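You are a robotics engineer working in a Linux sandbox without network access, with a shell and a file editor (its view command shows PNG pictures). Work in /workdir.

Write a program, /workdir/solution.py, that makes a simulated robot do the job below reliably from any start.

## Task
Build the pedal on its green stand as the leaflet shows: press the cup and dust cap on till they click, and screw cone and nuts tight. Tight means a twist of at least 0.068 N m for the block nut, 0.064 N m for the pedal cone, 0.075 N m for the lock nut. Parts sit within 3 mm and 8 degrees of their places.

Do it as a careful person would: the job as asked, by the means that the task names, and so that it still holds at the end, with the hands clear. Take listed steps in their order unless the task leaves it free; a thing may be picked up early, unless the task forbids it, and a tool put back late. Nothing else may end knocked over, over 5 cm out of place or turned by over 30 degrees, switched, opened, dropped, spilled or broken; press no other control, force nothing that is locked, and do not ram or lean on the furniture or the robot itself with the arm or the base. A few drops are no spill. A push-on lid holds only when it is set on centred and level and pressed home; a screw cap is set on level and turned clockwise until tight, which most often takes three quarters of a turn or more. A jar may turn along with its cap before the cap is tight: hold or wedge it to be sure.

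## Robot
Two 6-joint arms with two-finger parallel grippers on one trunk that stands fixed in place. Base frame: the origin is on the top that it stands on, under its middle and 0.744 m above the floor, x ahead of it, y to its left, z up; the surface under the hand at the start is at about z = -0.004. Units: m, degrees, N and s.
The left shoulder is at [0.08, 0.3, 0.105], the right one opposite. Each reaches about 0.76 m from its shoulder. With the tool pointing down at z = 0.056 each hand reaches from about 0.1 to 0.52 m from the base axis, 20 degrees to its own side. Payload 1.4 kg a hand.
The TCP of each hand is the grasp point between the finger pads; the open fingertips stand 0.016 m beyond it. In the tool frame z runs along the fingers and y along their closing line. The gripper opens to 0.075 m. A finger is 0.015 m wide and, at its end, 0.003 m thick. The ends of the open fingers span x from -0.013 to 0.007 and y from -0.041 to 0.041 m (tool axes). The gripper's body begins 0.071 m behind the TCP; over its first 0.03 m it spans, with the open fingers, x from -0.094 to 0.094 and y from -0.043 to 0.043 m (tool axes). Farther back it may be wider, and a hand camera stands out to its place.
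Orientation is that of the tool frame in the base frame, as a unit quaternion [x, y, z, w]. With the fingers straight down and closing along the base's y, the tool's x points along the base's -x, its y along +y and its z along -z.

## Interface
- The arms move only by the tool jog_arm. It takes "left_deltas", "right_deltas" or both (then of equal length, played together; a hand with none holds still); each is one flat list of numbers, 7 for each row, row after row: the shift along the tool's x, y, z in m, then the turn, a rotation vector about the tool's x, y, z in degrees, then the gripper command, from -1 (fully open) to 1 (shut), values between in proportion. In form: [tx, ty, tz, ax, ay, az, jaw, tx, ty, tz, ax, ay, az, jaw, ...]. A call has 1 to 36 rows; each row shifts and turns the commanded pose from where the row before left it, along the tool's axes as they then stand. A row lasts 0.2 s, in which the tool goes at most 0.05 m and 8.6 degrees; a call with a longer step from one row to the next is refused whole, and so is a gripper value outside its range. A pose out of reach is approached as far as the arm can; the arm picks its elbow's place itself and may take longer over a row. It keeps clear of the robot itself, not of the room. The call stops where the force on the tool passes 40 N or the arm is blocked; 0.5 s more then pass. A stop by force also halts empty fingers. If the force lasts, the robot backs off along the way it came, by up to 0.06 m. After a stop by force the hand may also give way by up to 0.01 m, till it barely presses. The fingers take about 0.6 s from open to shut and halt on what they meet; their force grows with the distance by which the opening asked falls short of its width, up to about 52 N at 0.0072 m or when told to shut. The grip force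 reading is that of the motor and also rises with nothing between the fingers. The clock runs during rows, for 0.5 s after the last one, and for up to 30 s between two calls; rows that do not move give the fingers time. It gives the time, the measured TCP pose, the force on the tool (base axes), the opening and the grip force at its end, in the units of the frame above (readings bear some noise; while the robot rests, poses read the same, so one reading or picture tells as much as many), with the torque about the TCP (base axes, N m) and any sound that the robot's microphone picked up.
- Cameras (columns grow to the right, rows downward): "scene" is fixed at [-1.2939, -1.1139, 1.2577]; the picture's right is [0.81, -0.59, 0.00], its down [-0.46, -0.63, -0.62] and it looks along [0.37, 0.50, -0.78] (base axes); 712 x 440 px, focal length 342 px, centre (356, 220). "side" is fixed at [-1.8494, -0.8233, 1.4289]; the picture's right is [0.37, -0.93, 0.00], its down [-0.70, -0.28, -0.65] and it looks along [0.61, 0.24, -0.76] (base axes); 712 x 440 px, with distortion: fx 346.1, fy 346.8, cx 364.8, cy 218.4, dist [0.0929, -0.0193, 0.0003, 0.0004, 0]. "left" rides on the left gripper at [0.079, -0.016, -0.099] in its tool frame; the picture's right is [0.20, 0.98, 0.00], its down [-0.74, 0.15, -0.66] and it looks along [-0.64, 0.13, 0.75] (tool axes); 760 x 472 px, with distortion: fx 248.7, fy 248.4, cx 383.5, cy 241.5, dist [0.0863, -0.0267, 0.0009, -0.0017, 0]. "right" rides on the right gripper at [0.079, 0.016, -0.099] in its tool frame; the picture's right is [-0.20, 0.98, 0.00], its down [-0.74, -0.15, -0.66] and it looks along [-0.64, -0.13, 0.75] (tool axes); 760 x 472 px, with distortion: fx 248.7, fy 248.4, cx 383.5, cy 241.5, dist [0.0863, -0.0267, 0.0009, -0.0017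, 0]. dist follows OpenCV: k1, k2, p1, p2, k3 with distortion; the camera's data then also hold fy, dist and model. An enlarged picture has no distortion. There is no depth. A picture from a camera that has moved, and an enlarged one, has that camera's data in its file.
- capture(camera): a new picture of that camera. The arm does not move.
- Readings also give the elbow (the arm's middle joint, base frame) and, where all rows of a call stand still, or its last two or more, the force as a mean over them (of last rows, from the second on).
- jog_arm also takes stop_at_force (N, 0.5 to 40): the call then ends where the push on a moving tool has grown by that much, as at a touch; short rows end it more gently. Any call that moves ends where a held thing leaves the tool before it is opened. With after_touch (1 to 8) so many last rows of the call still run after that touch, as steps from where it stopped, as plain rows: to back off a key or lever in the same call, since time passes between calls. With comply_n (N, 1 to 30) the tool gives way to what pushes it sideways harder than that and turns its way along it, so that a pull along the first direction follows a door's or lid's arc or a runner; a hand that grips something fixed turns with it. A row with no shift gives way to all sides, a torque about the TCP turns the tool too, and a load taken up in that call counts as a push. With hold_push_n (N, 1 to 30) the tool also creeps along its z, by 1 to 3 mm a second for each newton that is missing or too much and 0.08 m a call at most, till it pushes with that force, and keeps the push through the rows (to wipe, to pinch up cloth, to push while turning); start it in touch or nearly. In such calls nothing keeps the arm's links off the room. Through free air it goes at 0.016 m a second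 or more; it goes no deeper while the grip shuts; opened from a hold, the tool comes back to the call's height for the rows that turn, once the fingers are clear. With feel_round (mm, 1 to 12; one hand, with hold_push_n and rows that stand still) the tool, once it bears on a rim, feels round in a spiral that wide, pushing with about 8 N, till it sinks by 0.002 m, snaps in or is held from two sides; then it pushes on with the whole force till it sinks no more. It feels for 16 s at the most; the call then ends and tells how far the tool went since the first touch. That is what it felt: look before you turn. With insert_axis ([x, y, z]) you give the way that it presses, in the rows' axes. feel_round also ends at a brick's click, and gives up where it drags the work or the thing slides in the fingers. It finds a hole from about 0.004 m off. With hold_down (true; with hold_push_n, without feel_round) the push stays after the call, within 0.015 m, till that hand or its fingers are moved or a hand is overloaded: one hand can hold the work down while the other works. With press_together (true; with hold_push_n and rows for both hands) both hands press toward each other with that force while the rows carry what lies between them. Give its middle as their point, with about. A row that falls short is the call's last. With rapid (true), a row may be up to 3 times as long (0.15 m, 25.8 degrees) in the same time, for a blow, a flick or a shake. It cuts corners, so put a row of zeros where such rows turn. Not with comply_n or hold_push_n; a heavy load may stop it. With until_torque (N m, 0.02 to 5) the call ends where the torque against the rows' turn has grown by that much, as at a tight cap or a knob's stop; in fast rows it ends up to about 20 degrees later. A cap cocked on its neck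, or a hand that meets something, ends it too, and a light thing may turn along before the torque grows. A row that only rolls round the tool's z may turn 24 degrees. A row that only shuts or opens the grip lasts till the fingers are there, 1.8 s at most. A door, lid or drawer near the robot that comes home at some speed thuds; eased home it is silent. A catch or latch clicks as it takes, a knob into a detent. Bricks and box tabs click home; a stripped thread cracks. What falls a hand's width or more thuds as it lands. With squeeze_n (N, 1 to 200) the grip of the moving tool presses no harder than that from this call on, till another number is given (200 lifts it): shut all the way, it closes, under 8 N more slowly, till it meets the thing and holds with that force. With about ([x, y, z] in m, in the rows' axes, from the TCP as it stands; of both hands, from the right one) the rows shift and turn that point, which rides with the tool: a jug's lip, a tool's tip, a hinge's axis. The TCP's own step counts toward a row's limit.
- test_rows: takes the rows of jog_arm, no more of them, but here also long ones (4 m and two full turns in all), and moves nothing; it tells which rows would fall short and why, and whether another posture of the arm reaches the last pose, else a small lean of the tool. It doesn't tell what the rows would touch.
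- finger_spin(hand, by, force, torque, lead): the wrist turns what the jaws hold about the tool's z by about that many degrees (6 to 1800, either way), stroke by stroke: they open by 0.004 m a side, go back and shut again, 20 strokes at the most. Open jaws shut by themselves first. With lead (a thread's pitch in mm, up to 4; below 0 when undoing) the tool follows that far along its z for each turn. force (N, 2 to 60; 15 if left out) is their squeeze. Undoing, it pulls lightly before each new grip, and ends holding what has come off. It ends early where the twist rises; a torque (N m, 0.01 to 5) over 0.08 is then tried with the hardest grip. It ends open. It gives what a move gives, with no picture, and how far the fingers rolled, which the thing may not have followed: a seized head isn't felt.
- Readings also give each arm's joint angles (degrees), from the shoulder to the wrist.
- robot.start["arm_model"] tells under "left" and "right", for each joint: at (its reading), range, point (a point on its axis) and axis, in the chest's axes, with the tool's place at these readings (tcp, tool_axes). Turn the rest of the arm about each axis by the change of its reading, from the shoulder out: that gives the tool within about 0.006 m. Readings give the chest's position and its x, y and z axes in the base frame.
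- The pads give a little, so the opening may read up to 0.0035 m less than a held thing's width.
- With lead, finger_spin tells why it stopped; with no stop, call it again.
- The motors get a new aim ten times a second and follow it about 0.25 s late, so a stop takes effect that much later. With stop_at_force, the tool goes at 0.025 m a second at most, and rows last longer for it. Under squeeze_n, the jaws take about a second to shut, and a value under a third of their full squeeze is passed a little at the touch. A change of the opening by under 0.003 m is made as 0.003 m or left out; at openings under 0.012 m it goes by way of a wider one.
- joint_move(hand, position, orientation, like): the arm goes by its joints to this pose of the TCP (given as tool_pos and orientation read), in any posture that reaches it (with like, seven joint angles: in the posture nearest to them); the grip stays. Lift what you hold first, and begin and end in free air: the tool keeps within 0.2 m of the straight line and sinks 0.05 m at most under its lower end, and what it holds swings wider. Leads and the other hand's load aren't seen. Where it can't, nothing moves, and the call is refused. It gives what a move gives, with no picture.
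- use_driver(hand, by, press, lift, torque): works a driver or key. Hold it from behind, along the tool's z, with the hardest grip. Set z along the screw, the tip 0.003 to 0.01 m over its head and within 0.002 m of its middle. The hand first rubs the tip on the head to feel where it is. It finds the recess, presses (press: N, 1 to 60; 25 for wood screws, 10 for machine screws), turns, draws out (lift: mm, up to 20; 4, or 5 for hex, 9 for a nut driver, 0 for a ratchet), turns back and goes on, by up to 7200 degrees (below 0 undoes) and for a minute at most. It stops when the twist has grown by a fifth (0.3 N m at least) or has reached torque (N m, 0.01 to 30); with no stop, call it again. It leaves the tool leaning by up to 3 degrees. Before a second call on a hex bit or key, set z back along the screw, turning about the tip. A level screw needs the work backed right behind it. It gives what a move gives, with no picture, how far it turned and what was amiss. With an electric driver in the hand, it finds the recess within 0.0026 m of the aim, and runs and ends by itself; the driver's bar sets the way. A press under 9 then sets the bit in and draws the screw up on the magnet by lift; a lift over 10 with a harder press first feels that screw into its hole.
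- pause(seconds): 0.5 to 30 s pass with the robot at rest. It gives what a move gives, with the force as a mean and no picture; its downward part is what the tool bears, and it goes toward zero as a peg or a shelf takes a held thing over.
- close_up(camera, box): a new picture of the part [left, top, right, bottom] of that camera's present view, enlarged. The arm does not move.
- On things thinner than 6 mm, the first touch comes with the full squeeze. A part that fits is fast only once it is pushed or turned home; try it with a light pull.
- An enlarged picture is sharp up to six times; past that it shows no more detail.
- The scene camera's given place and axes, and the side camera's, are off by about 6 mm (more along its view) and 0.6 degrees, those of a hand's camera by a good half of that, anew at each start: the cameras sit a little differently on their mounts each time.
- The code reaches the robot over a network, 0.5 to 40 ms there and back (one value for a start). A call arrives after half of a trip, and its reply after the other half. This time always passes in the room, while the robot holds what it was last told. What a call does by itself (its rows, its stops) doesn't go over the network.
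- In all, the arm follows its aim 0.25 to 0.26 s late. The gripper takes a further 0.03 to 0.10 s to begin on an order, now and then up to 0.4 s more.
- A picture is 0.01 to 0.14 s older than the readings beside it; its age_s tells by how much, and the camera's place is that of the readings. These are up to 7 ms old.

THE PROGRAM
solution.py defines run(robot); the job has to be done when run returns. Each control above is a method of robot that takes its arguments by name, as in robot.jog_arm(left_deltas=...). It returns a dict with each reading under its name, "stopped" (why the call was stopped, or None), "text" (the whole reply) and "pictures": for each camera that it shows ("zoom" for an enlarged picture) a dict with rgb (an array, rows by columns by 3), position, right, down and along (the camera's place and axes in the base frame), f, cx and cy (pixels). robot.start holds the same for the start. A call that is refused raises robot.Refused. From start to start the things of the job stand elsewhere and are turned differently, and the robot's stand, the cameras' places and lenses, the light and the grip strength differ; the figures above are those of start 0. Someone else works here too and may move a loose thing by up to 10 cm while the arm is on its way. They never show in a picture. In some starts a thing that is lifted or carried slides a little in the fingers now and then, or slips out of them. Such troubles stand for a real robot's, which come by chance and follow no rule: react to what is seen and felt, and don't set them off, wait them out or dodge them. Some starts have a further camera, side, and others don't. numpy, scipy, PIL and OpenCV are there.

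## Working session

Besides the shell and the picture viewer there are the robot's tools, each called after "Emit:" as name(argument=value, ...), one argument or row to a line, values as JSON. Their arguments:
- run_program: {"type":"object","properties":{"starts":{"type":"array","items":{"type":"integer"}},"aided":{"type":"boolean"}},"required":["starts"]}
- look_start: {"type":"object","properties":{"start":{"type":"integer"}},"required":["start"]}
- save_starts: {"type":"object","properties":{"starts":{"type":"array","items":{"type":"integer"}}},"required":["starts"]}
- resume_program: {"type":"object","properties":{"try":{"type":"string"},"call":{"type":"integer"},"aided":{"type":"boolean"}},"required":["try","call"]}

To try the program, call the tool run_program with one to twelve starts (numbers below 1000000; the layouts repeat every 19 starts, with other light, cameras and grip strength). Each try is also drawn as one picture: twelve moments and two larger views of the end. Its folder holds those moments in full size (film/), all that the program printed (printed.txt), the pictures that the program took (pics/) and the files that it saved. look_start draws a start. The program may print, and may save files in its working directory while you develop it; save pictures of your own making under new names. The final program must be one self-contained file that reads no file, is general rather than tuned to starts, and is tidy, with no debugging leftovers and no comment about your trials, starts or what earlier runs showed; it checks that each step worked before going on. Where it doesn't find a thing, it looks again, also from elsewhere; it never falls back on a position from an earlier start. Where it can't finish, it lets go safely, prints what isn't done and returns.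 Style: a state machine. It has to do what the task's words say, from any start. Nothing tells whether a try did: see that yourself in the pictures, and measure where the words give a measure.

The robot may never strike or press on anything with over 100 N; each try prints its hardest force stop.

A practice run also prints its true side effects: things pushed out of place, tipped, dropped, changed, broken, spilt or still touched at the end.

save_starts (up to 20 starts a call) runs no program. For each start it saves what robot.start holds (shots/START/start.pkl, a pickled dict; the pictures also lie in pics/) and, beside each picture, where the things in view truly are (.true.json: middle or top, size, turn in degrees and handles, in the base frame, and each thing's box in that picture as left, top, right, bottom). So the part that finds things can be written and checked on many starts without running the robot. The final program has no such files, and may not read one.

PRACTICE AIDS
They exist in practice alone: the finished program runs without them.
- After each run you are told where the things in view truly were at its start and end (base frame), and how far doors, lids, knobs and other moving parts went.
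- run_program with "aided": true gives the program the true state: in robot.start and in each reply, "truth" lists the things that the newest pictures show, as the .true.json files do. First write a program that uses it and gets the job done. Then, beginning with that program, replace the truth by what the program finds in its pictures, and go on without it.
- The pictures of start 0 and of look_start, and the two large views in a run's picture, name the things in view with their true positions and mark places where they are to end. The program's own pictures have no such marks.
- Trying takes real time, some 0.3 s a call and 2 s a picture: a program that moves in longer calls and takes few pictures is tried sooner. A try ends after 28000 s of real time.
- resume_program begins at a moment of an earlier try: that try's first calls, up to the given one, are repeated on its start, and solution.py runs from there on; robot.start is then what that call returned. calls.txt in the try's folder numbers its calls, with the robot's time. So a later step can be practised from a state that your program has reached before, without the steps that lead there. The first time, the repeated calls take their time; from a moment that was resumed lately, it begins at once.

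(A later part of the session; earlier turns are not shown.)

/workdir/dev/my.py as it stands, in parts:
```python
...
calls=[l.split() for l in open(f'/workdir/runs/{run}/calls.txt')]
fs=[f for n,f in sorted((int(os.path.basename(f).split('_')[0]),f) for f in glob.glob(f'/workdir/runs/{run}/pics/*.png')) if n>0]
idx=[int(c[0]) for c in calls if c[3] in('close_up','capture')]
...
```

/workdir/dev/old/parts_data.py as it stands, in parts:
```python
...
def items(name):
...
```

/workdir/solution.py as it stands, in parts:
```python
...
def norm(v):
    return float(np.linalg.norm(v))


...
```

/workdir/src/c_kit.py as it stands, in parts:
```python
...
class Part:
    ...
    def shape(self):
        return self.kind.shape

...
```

```bash
cd /workdir; cmp solution.py bak/solution_047.py && echo same; ls runs/048_start282 runs/048_start282/film; python3 - <<'E'
import numpy as np
# truth at the end, as reported: board z; stand x,y,yaw; barrel; blocks; plate; nuts; cup; cap
T={274:(3,(288,20,-123),(288,20,98),[(302,42,98,146),(274,-2,98,57)],(288,20,140,-123),[(302,42,144),(274,-2,144)],(288,20,143),(288,20,158)),
276:(4,(346,94,-123),(346,94,99),[(332,72,99,146),(360,115,99,56)],(346,94,140,56),[(332,72,145),(361,116,145)],(346,94,143),(346,94,158)),
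277:(13,(364,132,-140),(364,132,108),[(383,148,108,-49),(344,114,108,129)],(363,132,149,-140),[(344,115,154),(384,148,154)],(364,132,152),(364,132,167)),
280:(10,(357,117,-144),(357,117,105),[(378,132,105,123),(336,101,105,127)],(357,117,146,-145),[(336,101,151),(378,132,151)],(357,117,149),(357,117,164)),
281:(8,(308,115,-125),(308,115,103),[(323,136,103,55),(293,93,103,53)],(308,115,144,-126),[(293,94,149),(323,136,149)],(308,115,147),(308,115,162)),
282:(7,(365,23,-110),(365,23,102),[(374,47,102,159),(356,-2,102,165)],(365,23,143,-109),[(374,47,148),(356,-1,148)],(365,23,146),(365,23,161)),
285:(12,(364,107,-132),(365,106,107),[(381,126,107,-41),(347,87,107,-131)],(364,107,149,-132),[(382,126,153),(347,87,153)],(364,107,152),(364,107,167)),
286:(3,(334,92,-88),(334,93,98),[(332,118,98,-176),(335,66,98,94)],(334,92,140,-87),[(333,118,144),(335,66,144)],(334,92,143),(334,92,158)),
287:(5,(333,120,-128),(333,120,100),[(349,141,100,50),(317,100,100,141)],(333,120,141,-129),[(317,100,146),(349,141,146)],(333,120,144),(333,120,159)),
288:(4,(342,117,-85),(342,117,99),[(339,143,99,-83),(344,91,99,5)],(342,118,141,-84),[(340,143,145),(345,91,145)],(342,117,144),(342,117,159)),
289:(4,(288,67,-99),(288,68,99),[(284,42,99,172),(291,93,99,-98)],(287,67,140,-99),[(292,93,145),(284,42,145)],(288,67,143),(288,67,158))}
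w=lambda a,m:(a+m/2)%m-m/2
for n,(z,s,ba,bl,pl,nu,cu,ca) in T.items():
    d=26*np.array([np.cos(np.radians(s[2])),np.sin(np.radians(s[2]))]); c=np.array(s[:2])
    off=max([np.linalg.norm(np.array(p[:2])-c) for p in(ba,pl,cu,ca)]+[min(np.linalg.norm(np.array(p[:2])-c-k*d) for k in(1,-1)) for p in bl+nu])
    print(n,'side off %.1f'%off,'z',[p[2]-z for p in(ba,*bl,pl,*nu,cu,ca)],'yaw',[w(b[3]-s[2],90) for b in bl],w(pl[3]-s[2],180))
E
head -c 600 runs/048_start282/calls.txt; for n in 274 276 277 278 280 281 282 285 286 287 288 289; do echo $n $(grep -io "heard[^|]\{0,40\}" runs/048_start$n/calls.txt | sort | uniq -c | tr '\n' ';'); done
```

```text
same
runs/048_start282:
calls.txt
film
film.png
pics
printed.txt
solution.py

runs/048_start282/film:
00_0s.png
01_82s.png
02_141s.png
03_278s.png
04_567s.png
05_869s.png
06_1077s.png
07_1472s.png
08_2009s.png
09_2599s.png
10_2880s.png
11_3303s.png
274 side off 0.3 z [95, 95, 95, 137, 141, 141, 140, 155] yaw [-1.0, 0.0] 0.0
276 side off 0.9 z [95, 95, 95, 136, 141, 141, 139, 154] yaw [-1.0, -1.0] -1.0
277 side off 1.3 z [95, 95, 95, 136, 141, 141, 139, 154] yaw [1.0, -1.0] 0.0
280 side off 0.7 z [95, 95, 95, 136, 141, 141, 139, 154] yaw [-3.0, 1.0] -1.0
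281 side off 0.7 z [95, 95, 95, 136, 141, 141, 139, 154] yaw [0.0, -2.0] -1.0
282 side off 0.6 z [95, 95, 95, 136, 141, 141, 139, 154] yaw [-1.0, 5.0] 1.0
285 side off 1.4 z [95, 95, 95, 137, 141, 141, 140, 155] yaw [1.0, 1.0] 0.0
286 side off 1.1 z [95, 95, 95, 137, 141, 141, 140, 155] yaw [2.0, 2.0] 1.0
287 side off 0.5 z [95, 95, 95, 136, 141, 141, 139, 154] yaw [-2.0, -1.0] -1.0
288 side off 1.0 z [95, 95, 95, 137, 141, 141, 140, 155] yaw [2.0, 0.0] 1.0
289 side off 1.1 z [95, 95, 95, 136, 141, 141, 139, 154] yaw [1.0, 1.0] 0.0
1 7.8 s jog_arm
2 9.3 s jog_arm
3 10.1 s joint_move
4 17.8 s jog_arm
5 19.7 s jog_arm
6 20.4 s joint_move
7 23.2 s jog_arm
8 23.2 s capture
9 26.5 s jog_arm
10 26.5 s capture
11 30.3 s jog_arm
12 33.0 s jog_arm
13 33.0 s capture
14 36.2 s jog_arm
15 36.2 s capture
16 39.4 s jog_arm
17 40.4 s test_rows
18 43.9 s jog_arm
19 44.0 s close_up
20 45.0 s pause
21 45.0 s close_up
22 46.0 s pause
23 46.0 s close_up
24 47.1 s pause
25 47.8 s test_rows
26 51.1 s jog_arm
27 51.1 s close_up
28 52.2 s pause
29 52.2 s close_up
30 53.0 s test_rows
31 57.8 s jog_arm
32 57.8 s close_up
33 58.8 s pause
34 58.8 s274
276
277
278
280
281
282
285
286
287
288
289
```

View /workdir/runs/048_start282/film.png

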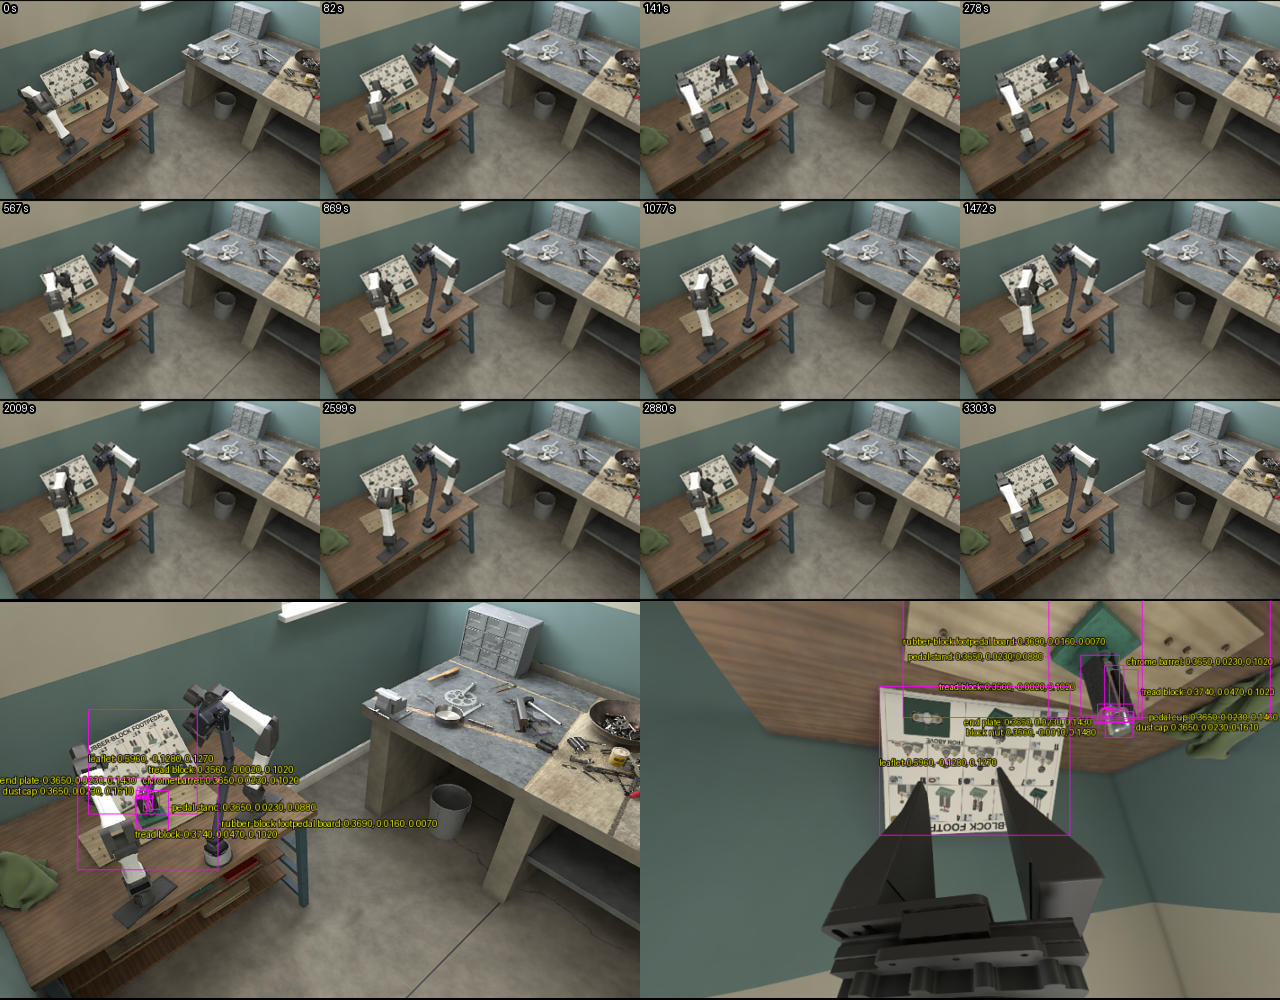

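View /workdir/runs/048_start278/film.png

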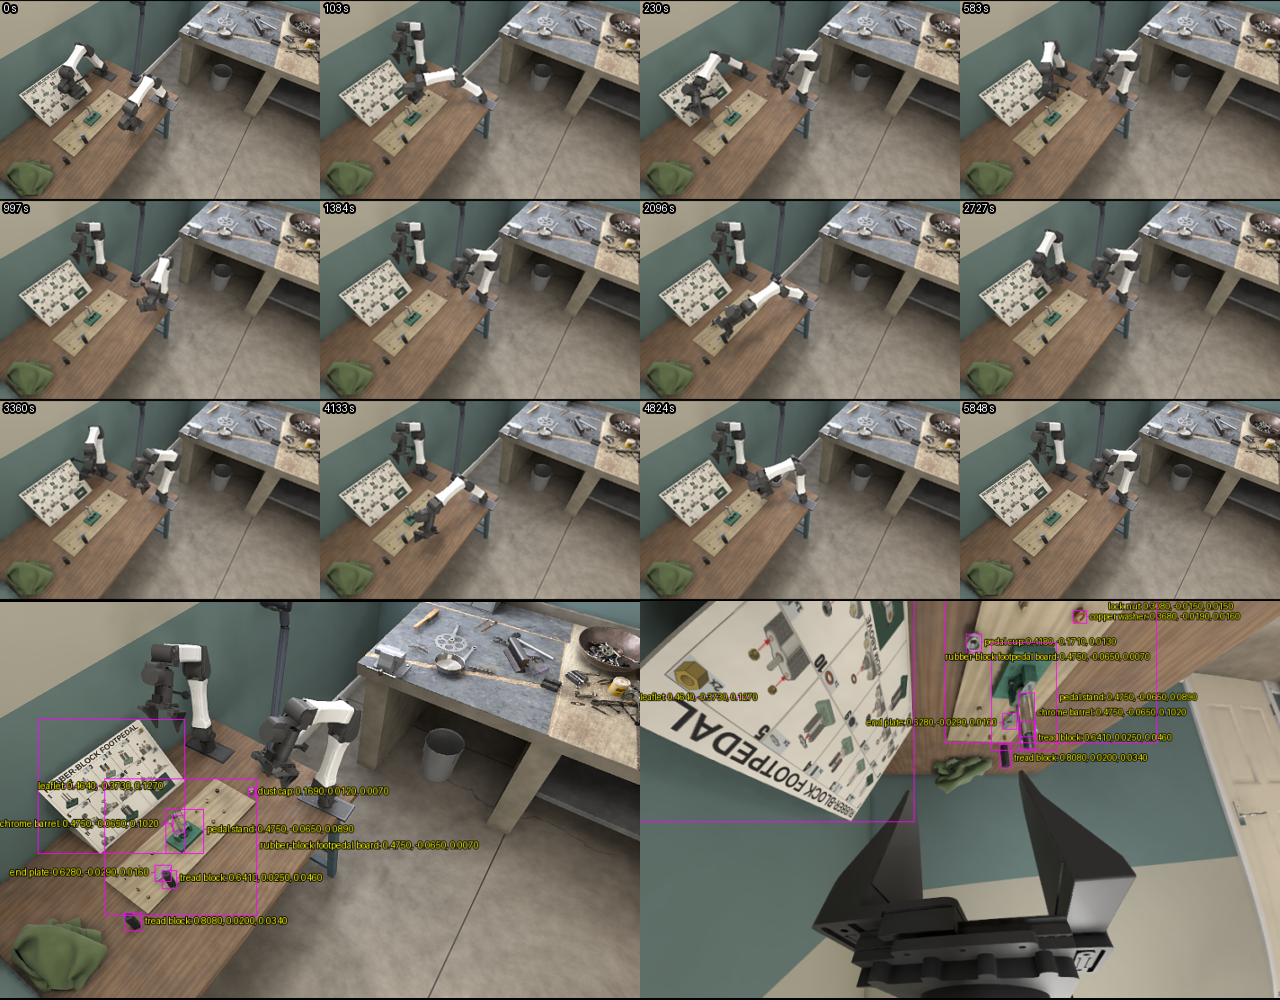

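```bash
cd /workdir; ls runs/048_start282/pics | tail -4; python3 - <<'E'
import cv2,glob,numpy as np,re,os
tiles=[]
for n in (274,276,277,280,281,282,285,286,287,288,289):
    d=f'runs/048_start{n}'
    calls=[l.split() for l in open(d+'/calls.txt') if l.strip()]
    pics=sorted([f for f in glob.glob(d+'/pics/*') if f.endswith(('png','jpg'))],key=lambda f:int(re.match(r'\d+',os.path.basename(f))[0]))
    idx=[i for i,c in enumerate(calls) if c[3] in('capture','close_up')]
    back=48 if n==288 else 42
    im=cv2.imread(pics[-back]); h,w=im.shape[:2]
    t=cv2.resize(im[:,w//2-int(h*.6):w//2+int(h*.6)],(480,400)); cv2.putText(t,f'{n} {os.path.basename(pics[-back])}',(5,22),0,.7,(0,255,255),2); tiles.append(t)
    print(n,len(pics),len(idx))
tiles.append(np.zeros_like(tiles[0]))
os.makedirs('pics',exist_ok=True); cv2.imwrite('pics/inner048.png',np.vstack([np.hstack(tiles[i:i+4]) for i in(0,4,8)]))
E
```

```text
994_zoom.json
994_zoom.png
997_zoom.json
997_zoom.png
274 588 584
276 539 535
277 550 546
280 618 614
281 549 545
282 699 695
285 599 595
286 562 558
287 549 545
288 738 734
289 533 529
```

View /workdir/pics/inner048.png

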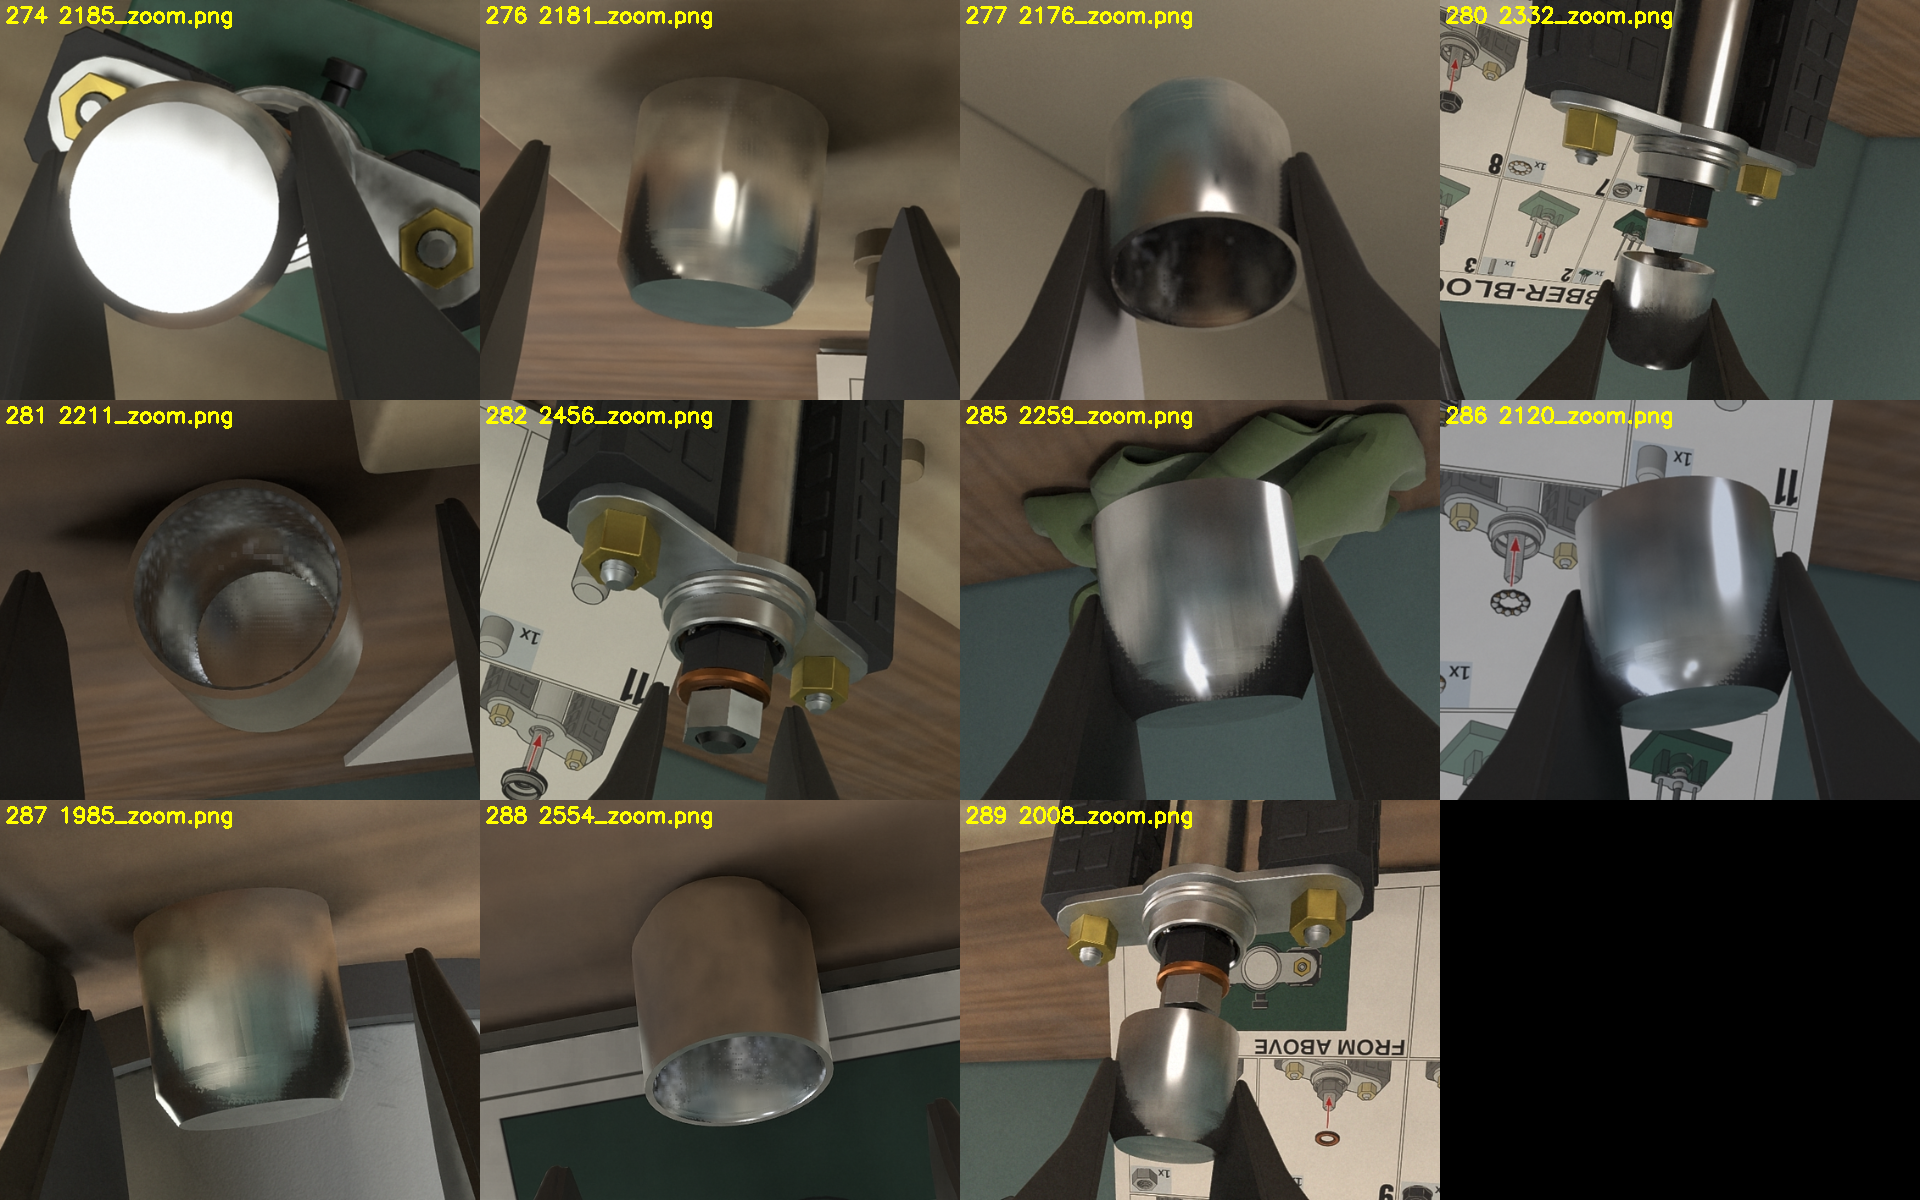

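```bash
cd /workdir; python3 - <<'E'
import cv2,glob,numpy as np,re,os
tiles=[]
for n in (274,276,277,281,285,286,287,288):
    d=f'runs/048_start{n}'
    pics=sorted(glob.glob(d+'/pics/*.png'),key=lambda f:int(re.match(r'\d+',os.path.basename(f))[0]))
    back=64 if n==288 else 55
    im=cv2.imread(pics[-back]); h,w=im.shape[:2]
    t=cv2.resize(im[:,w//2-int(h*.6):w//2+int(h*.6)],(480,400)); cv2.putText(t,f'{n} {os.path.basename(pics[-back])}',(5,22),0,.7,(0,255,255),2); tiles.append(t)
cv2.imwrite('pics/inner048b.png',np.vstack([np.hstack(tiles[i:i+4]) for i in(0,4)]))
E
cmp solution.py runs/048_start289/solution.py && echo "solution.py is the tested file"
```

```text
solution.py is the tested file
```

View /workdir/pics/inner048b.png

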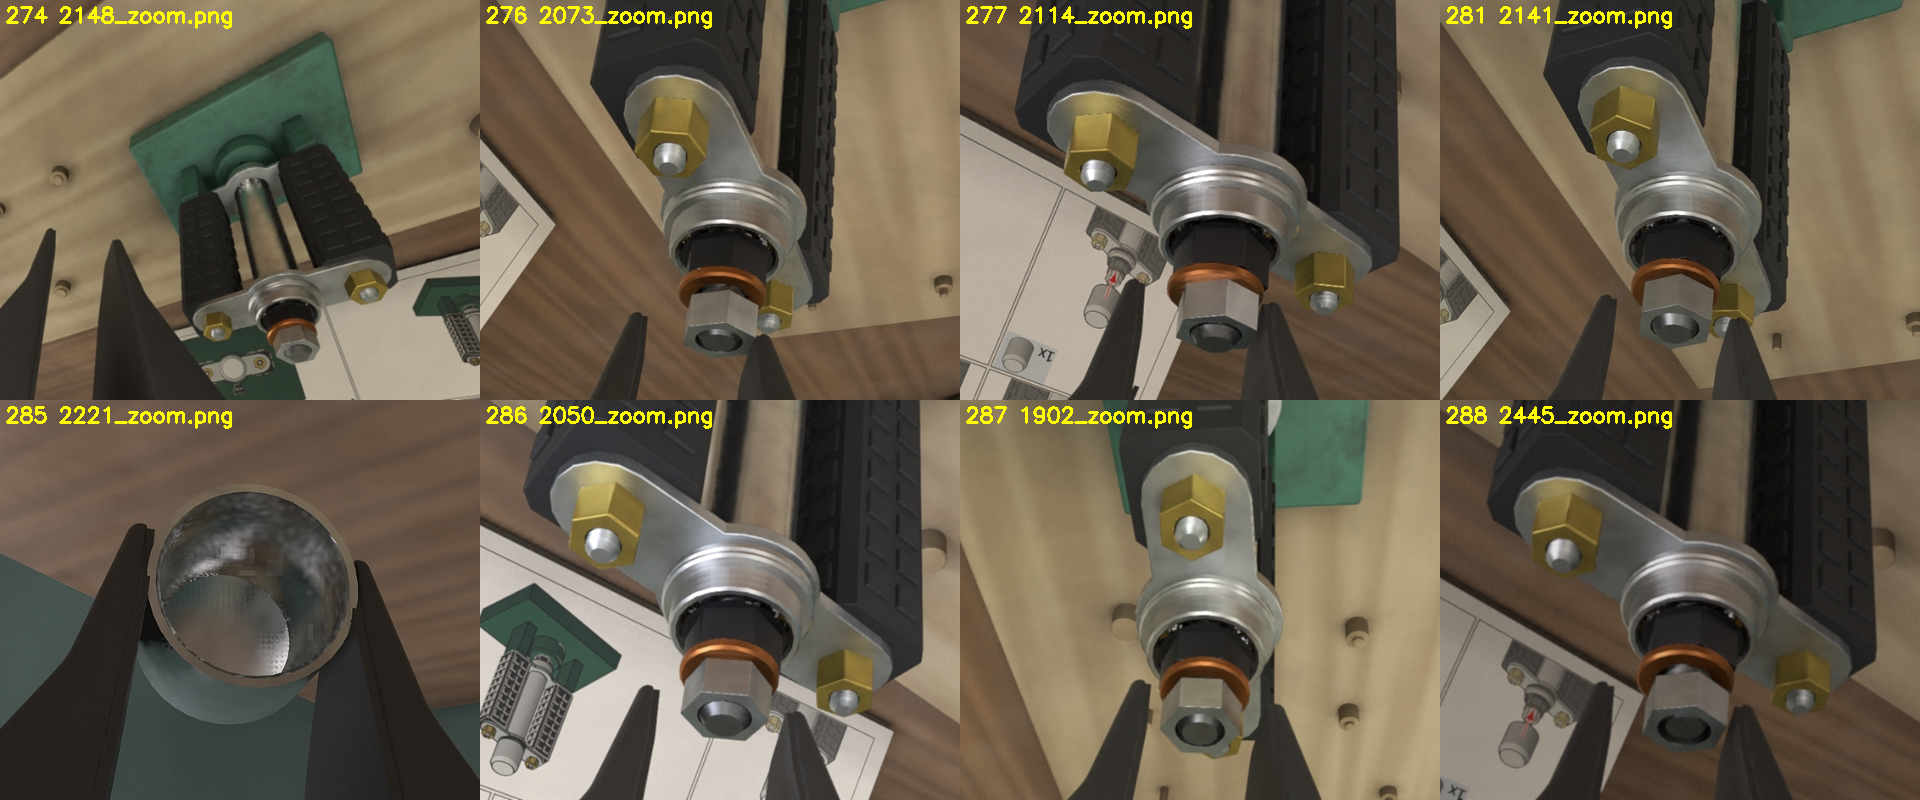

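```bash
cd /workdir; python3 - <<'E'
import cv2,glob,numpy as np,re,os
rows=[]
for n,backs in ((285,(72,69,66,63)),(288,(58,56,55,54))):
    d=f'runs/048_start{n}'; tiles=[]
    pics=sorted(glob.glob(d+'/pics/*.png'),key=lambda f:int(re.match(r'\d+',os.path.basename(f))[0]))
    for back in backs:
        im=cv2.imread(pics[-back]); h,w=im.shape[:2]
        t=cv2.resize(im[:,w//2-int(h*.6):w//2+int(h*.6)],(480,400)); cv2.putText(t,f'{n} {os.path.basename(pics[-back])}',(5,22),0,.7,(0,255,255),2); tiles.append(t)
    rows.append(np.hstack(tiles))
cv2.imwrite('pics/inner048c.png',np.vstack(rows))
E
cmp solution.py runs/048_start289/solution.py && echo "solution.py is the tested file"
```

```text
solution.py is the tested file
```

View /workdir/pics/inner048c.png

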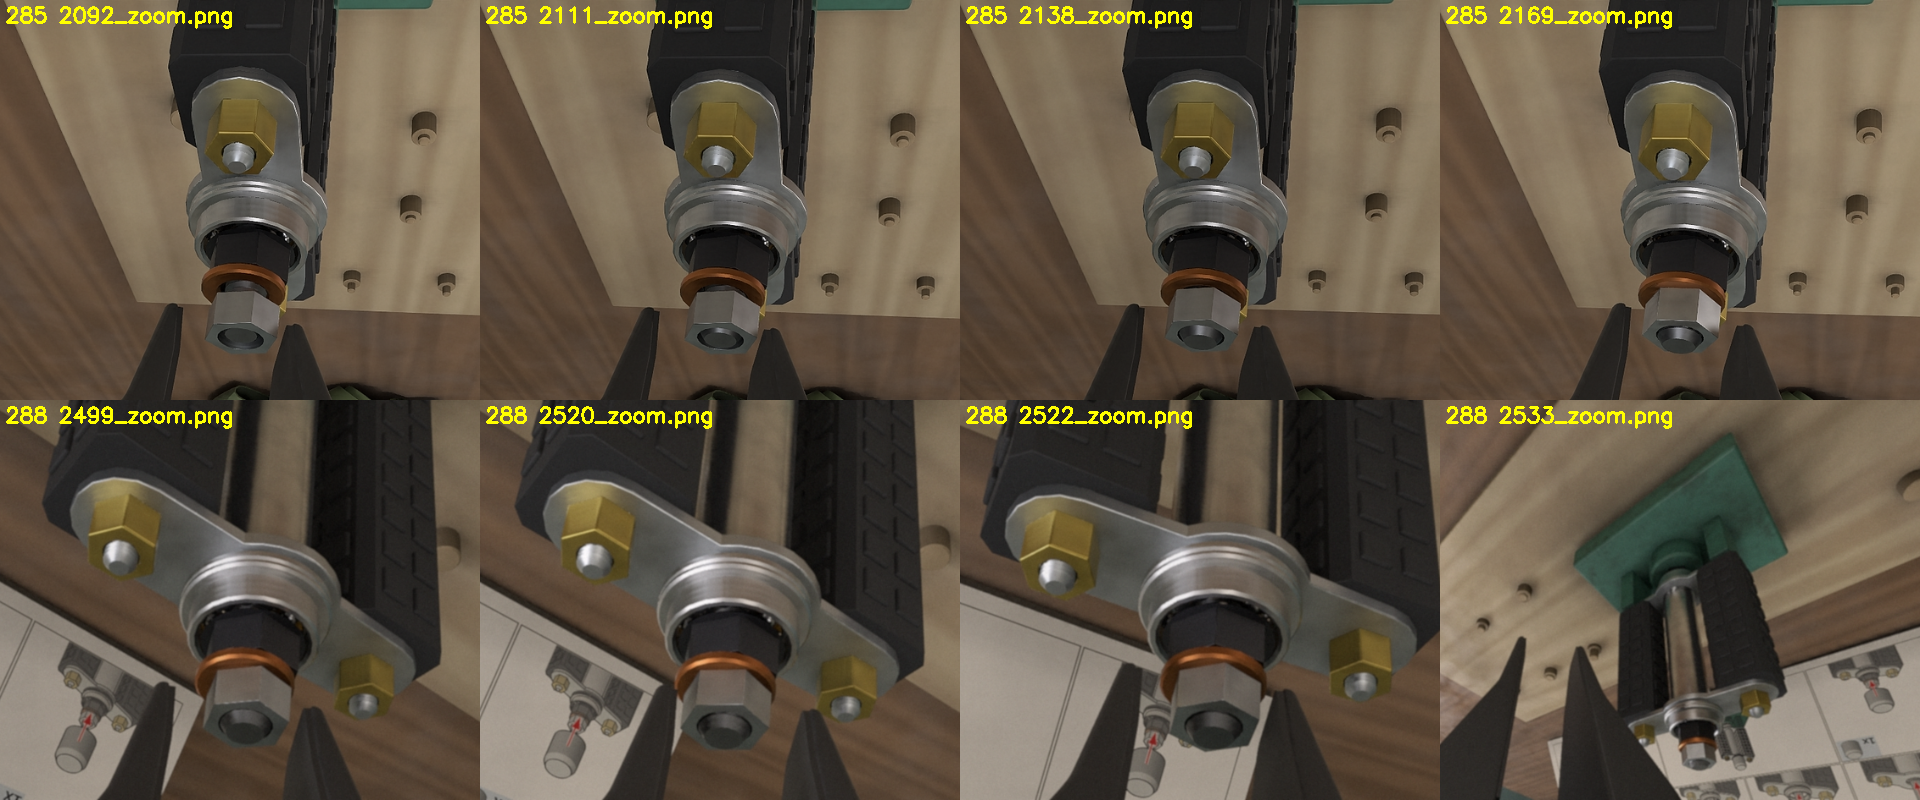

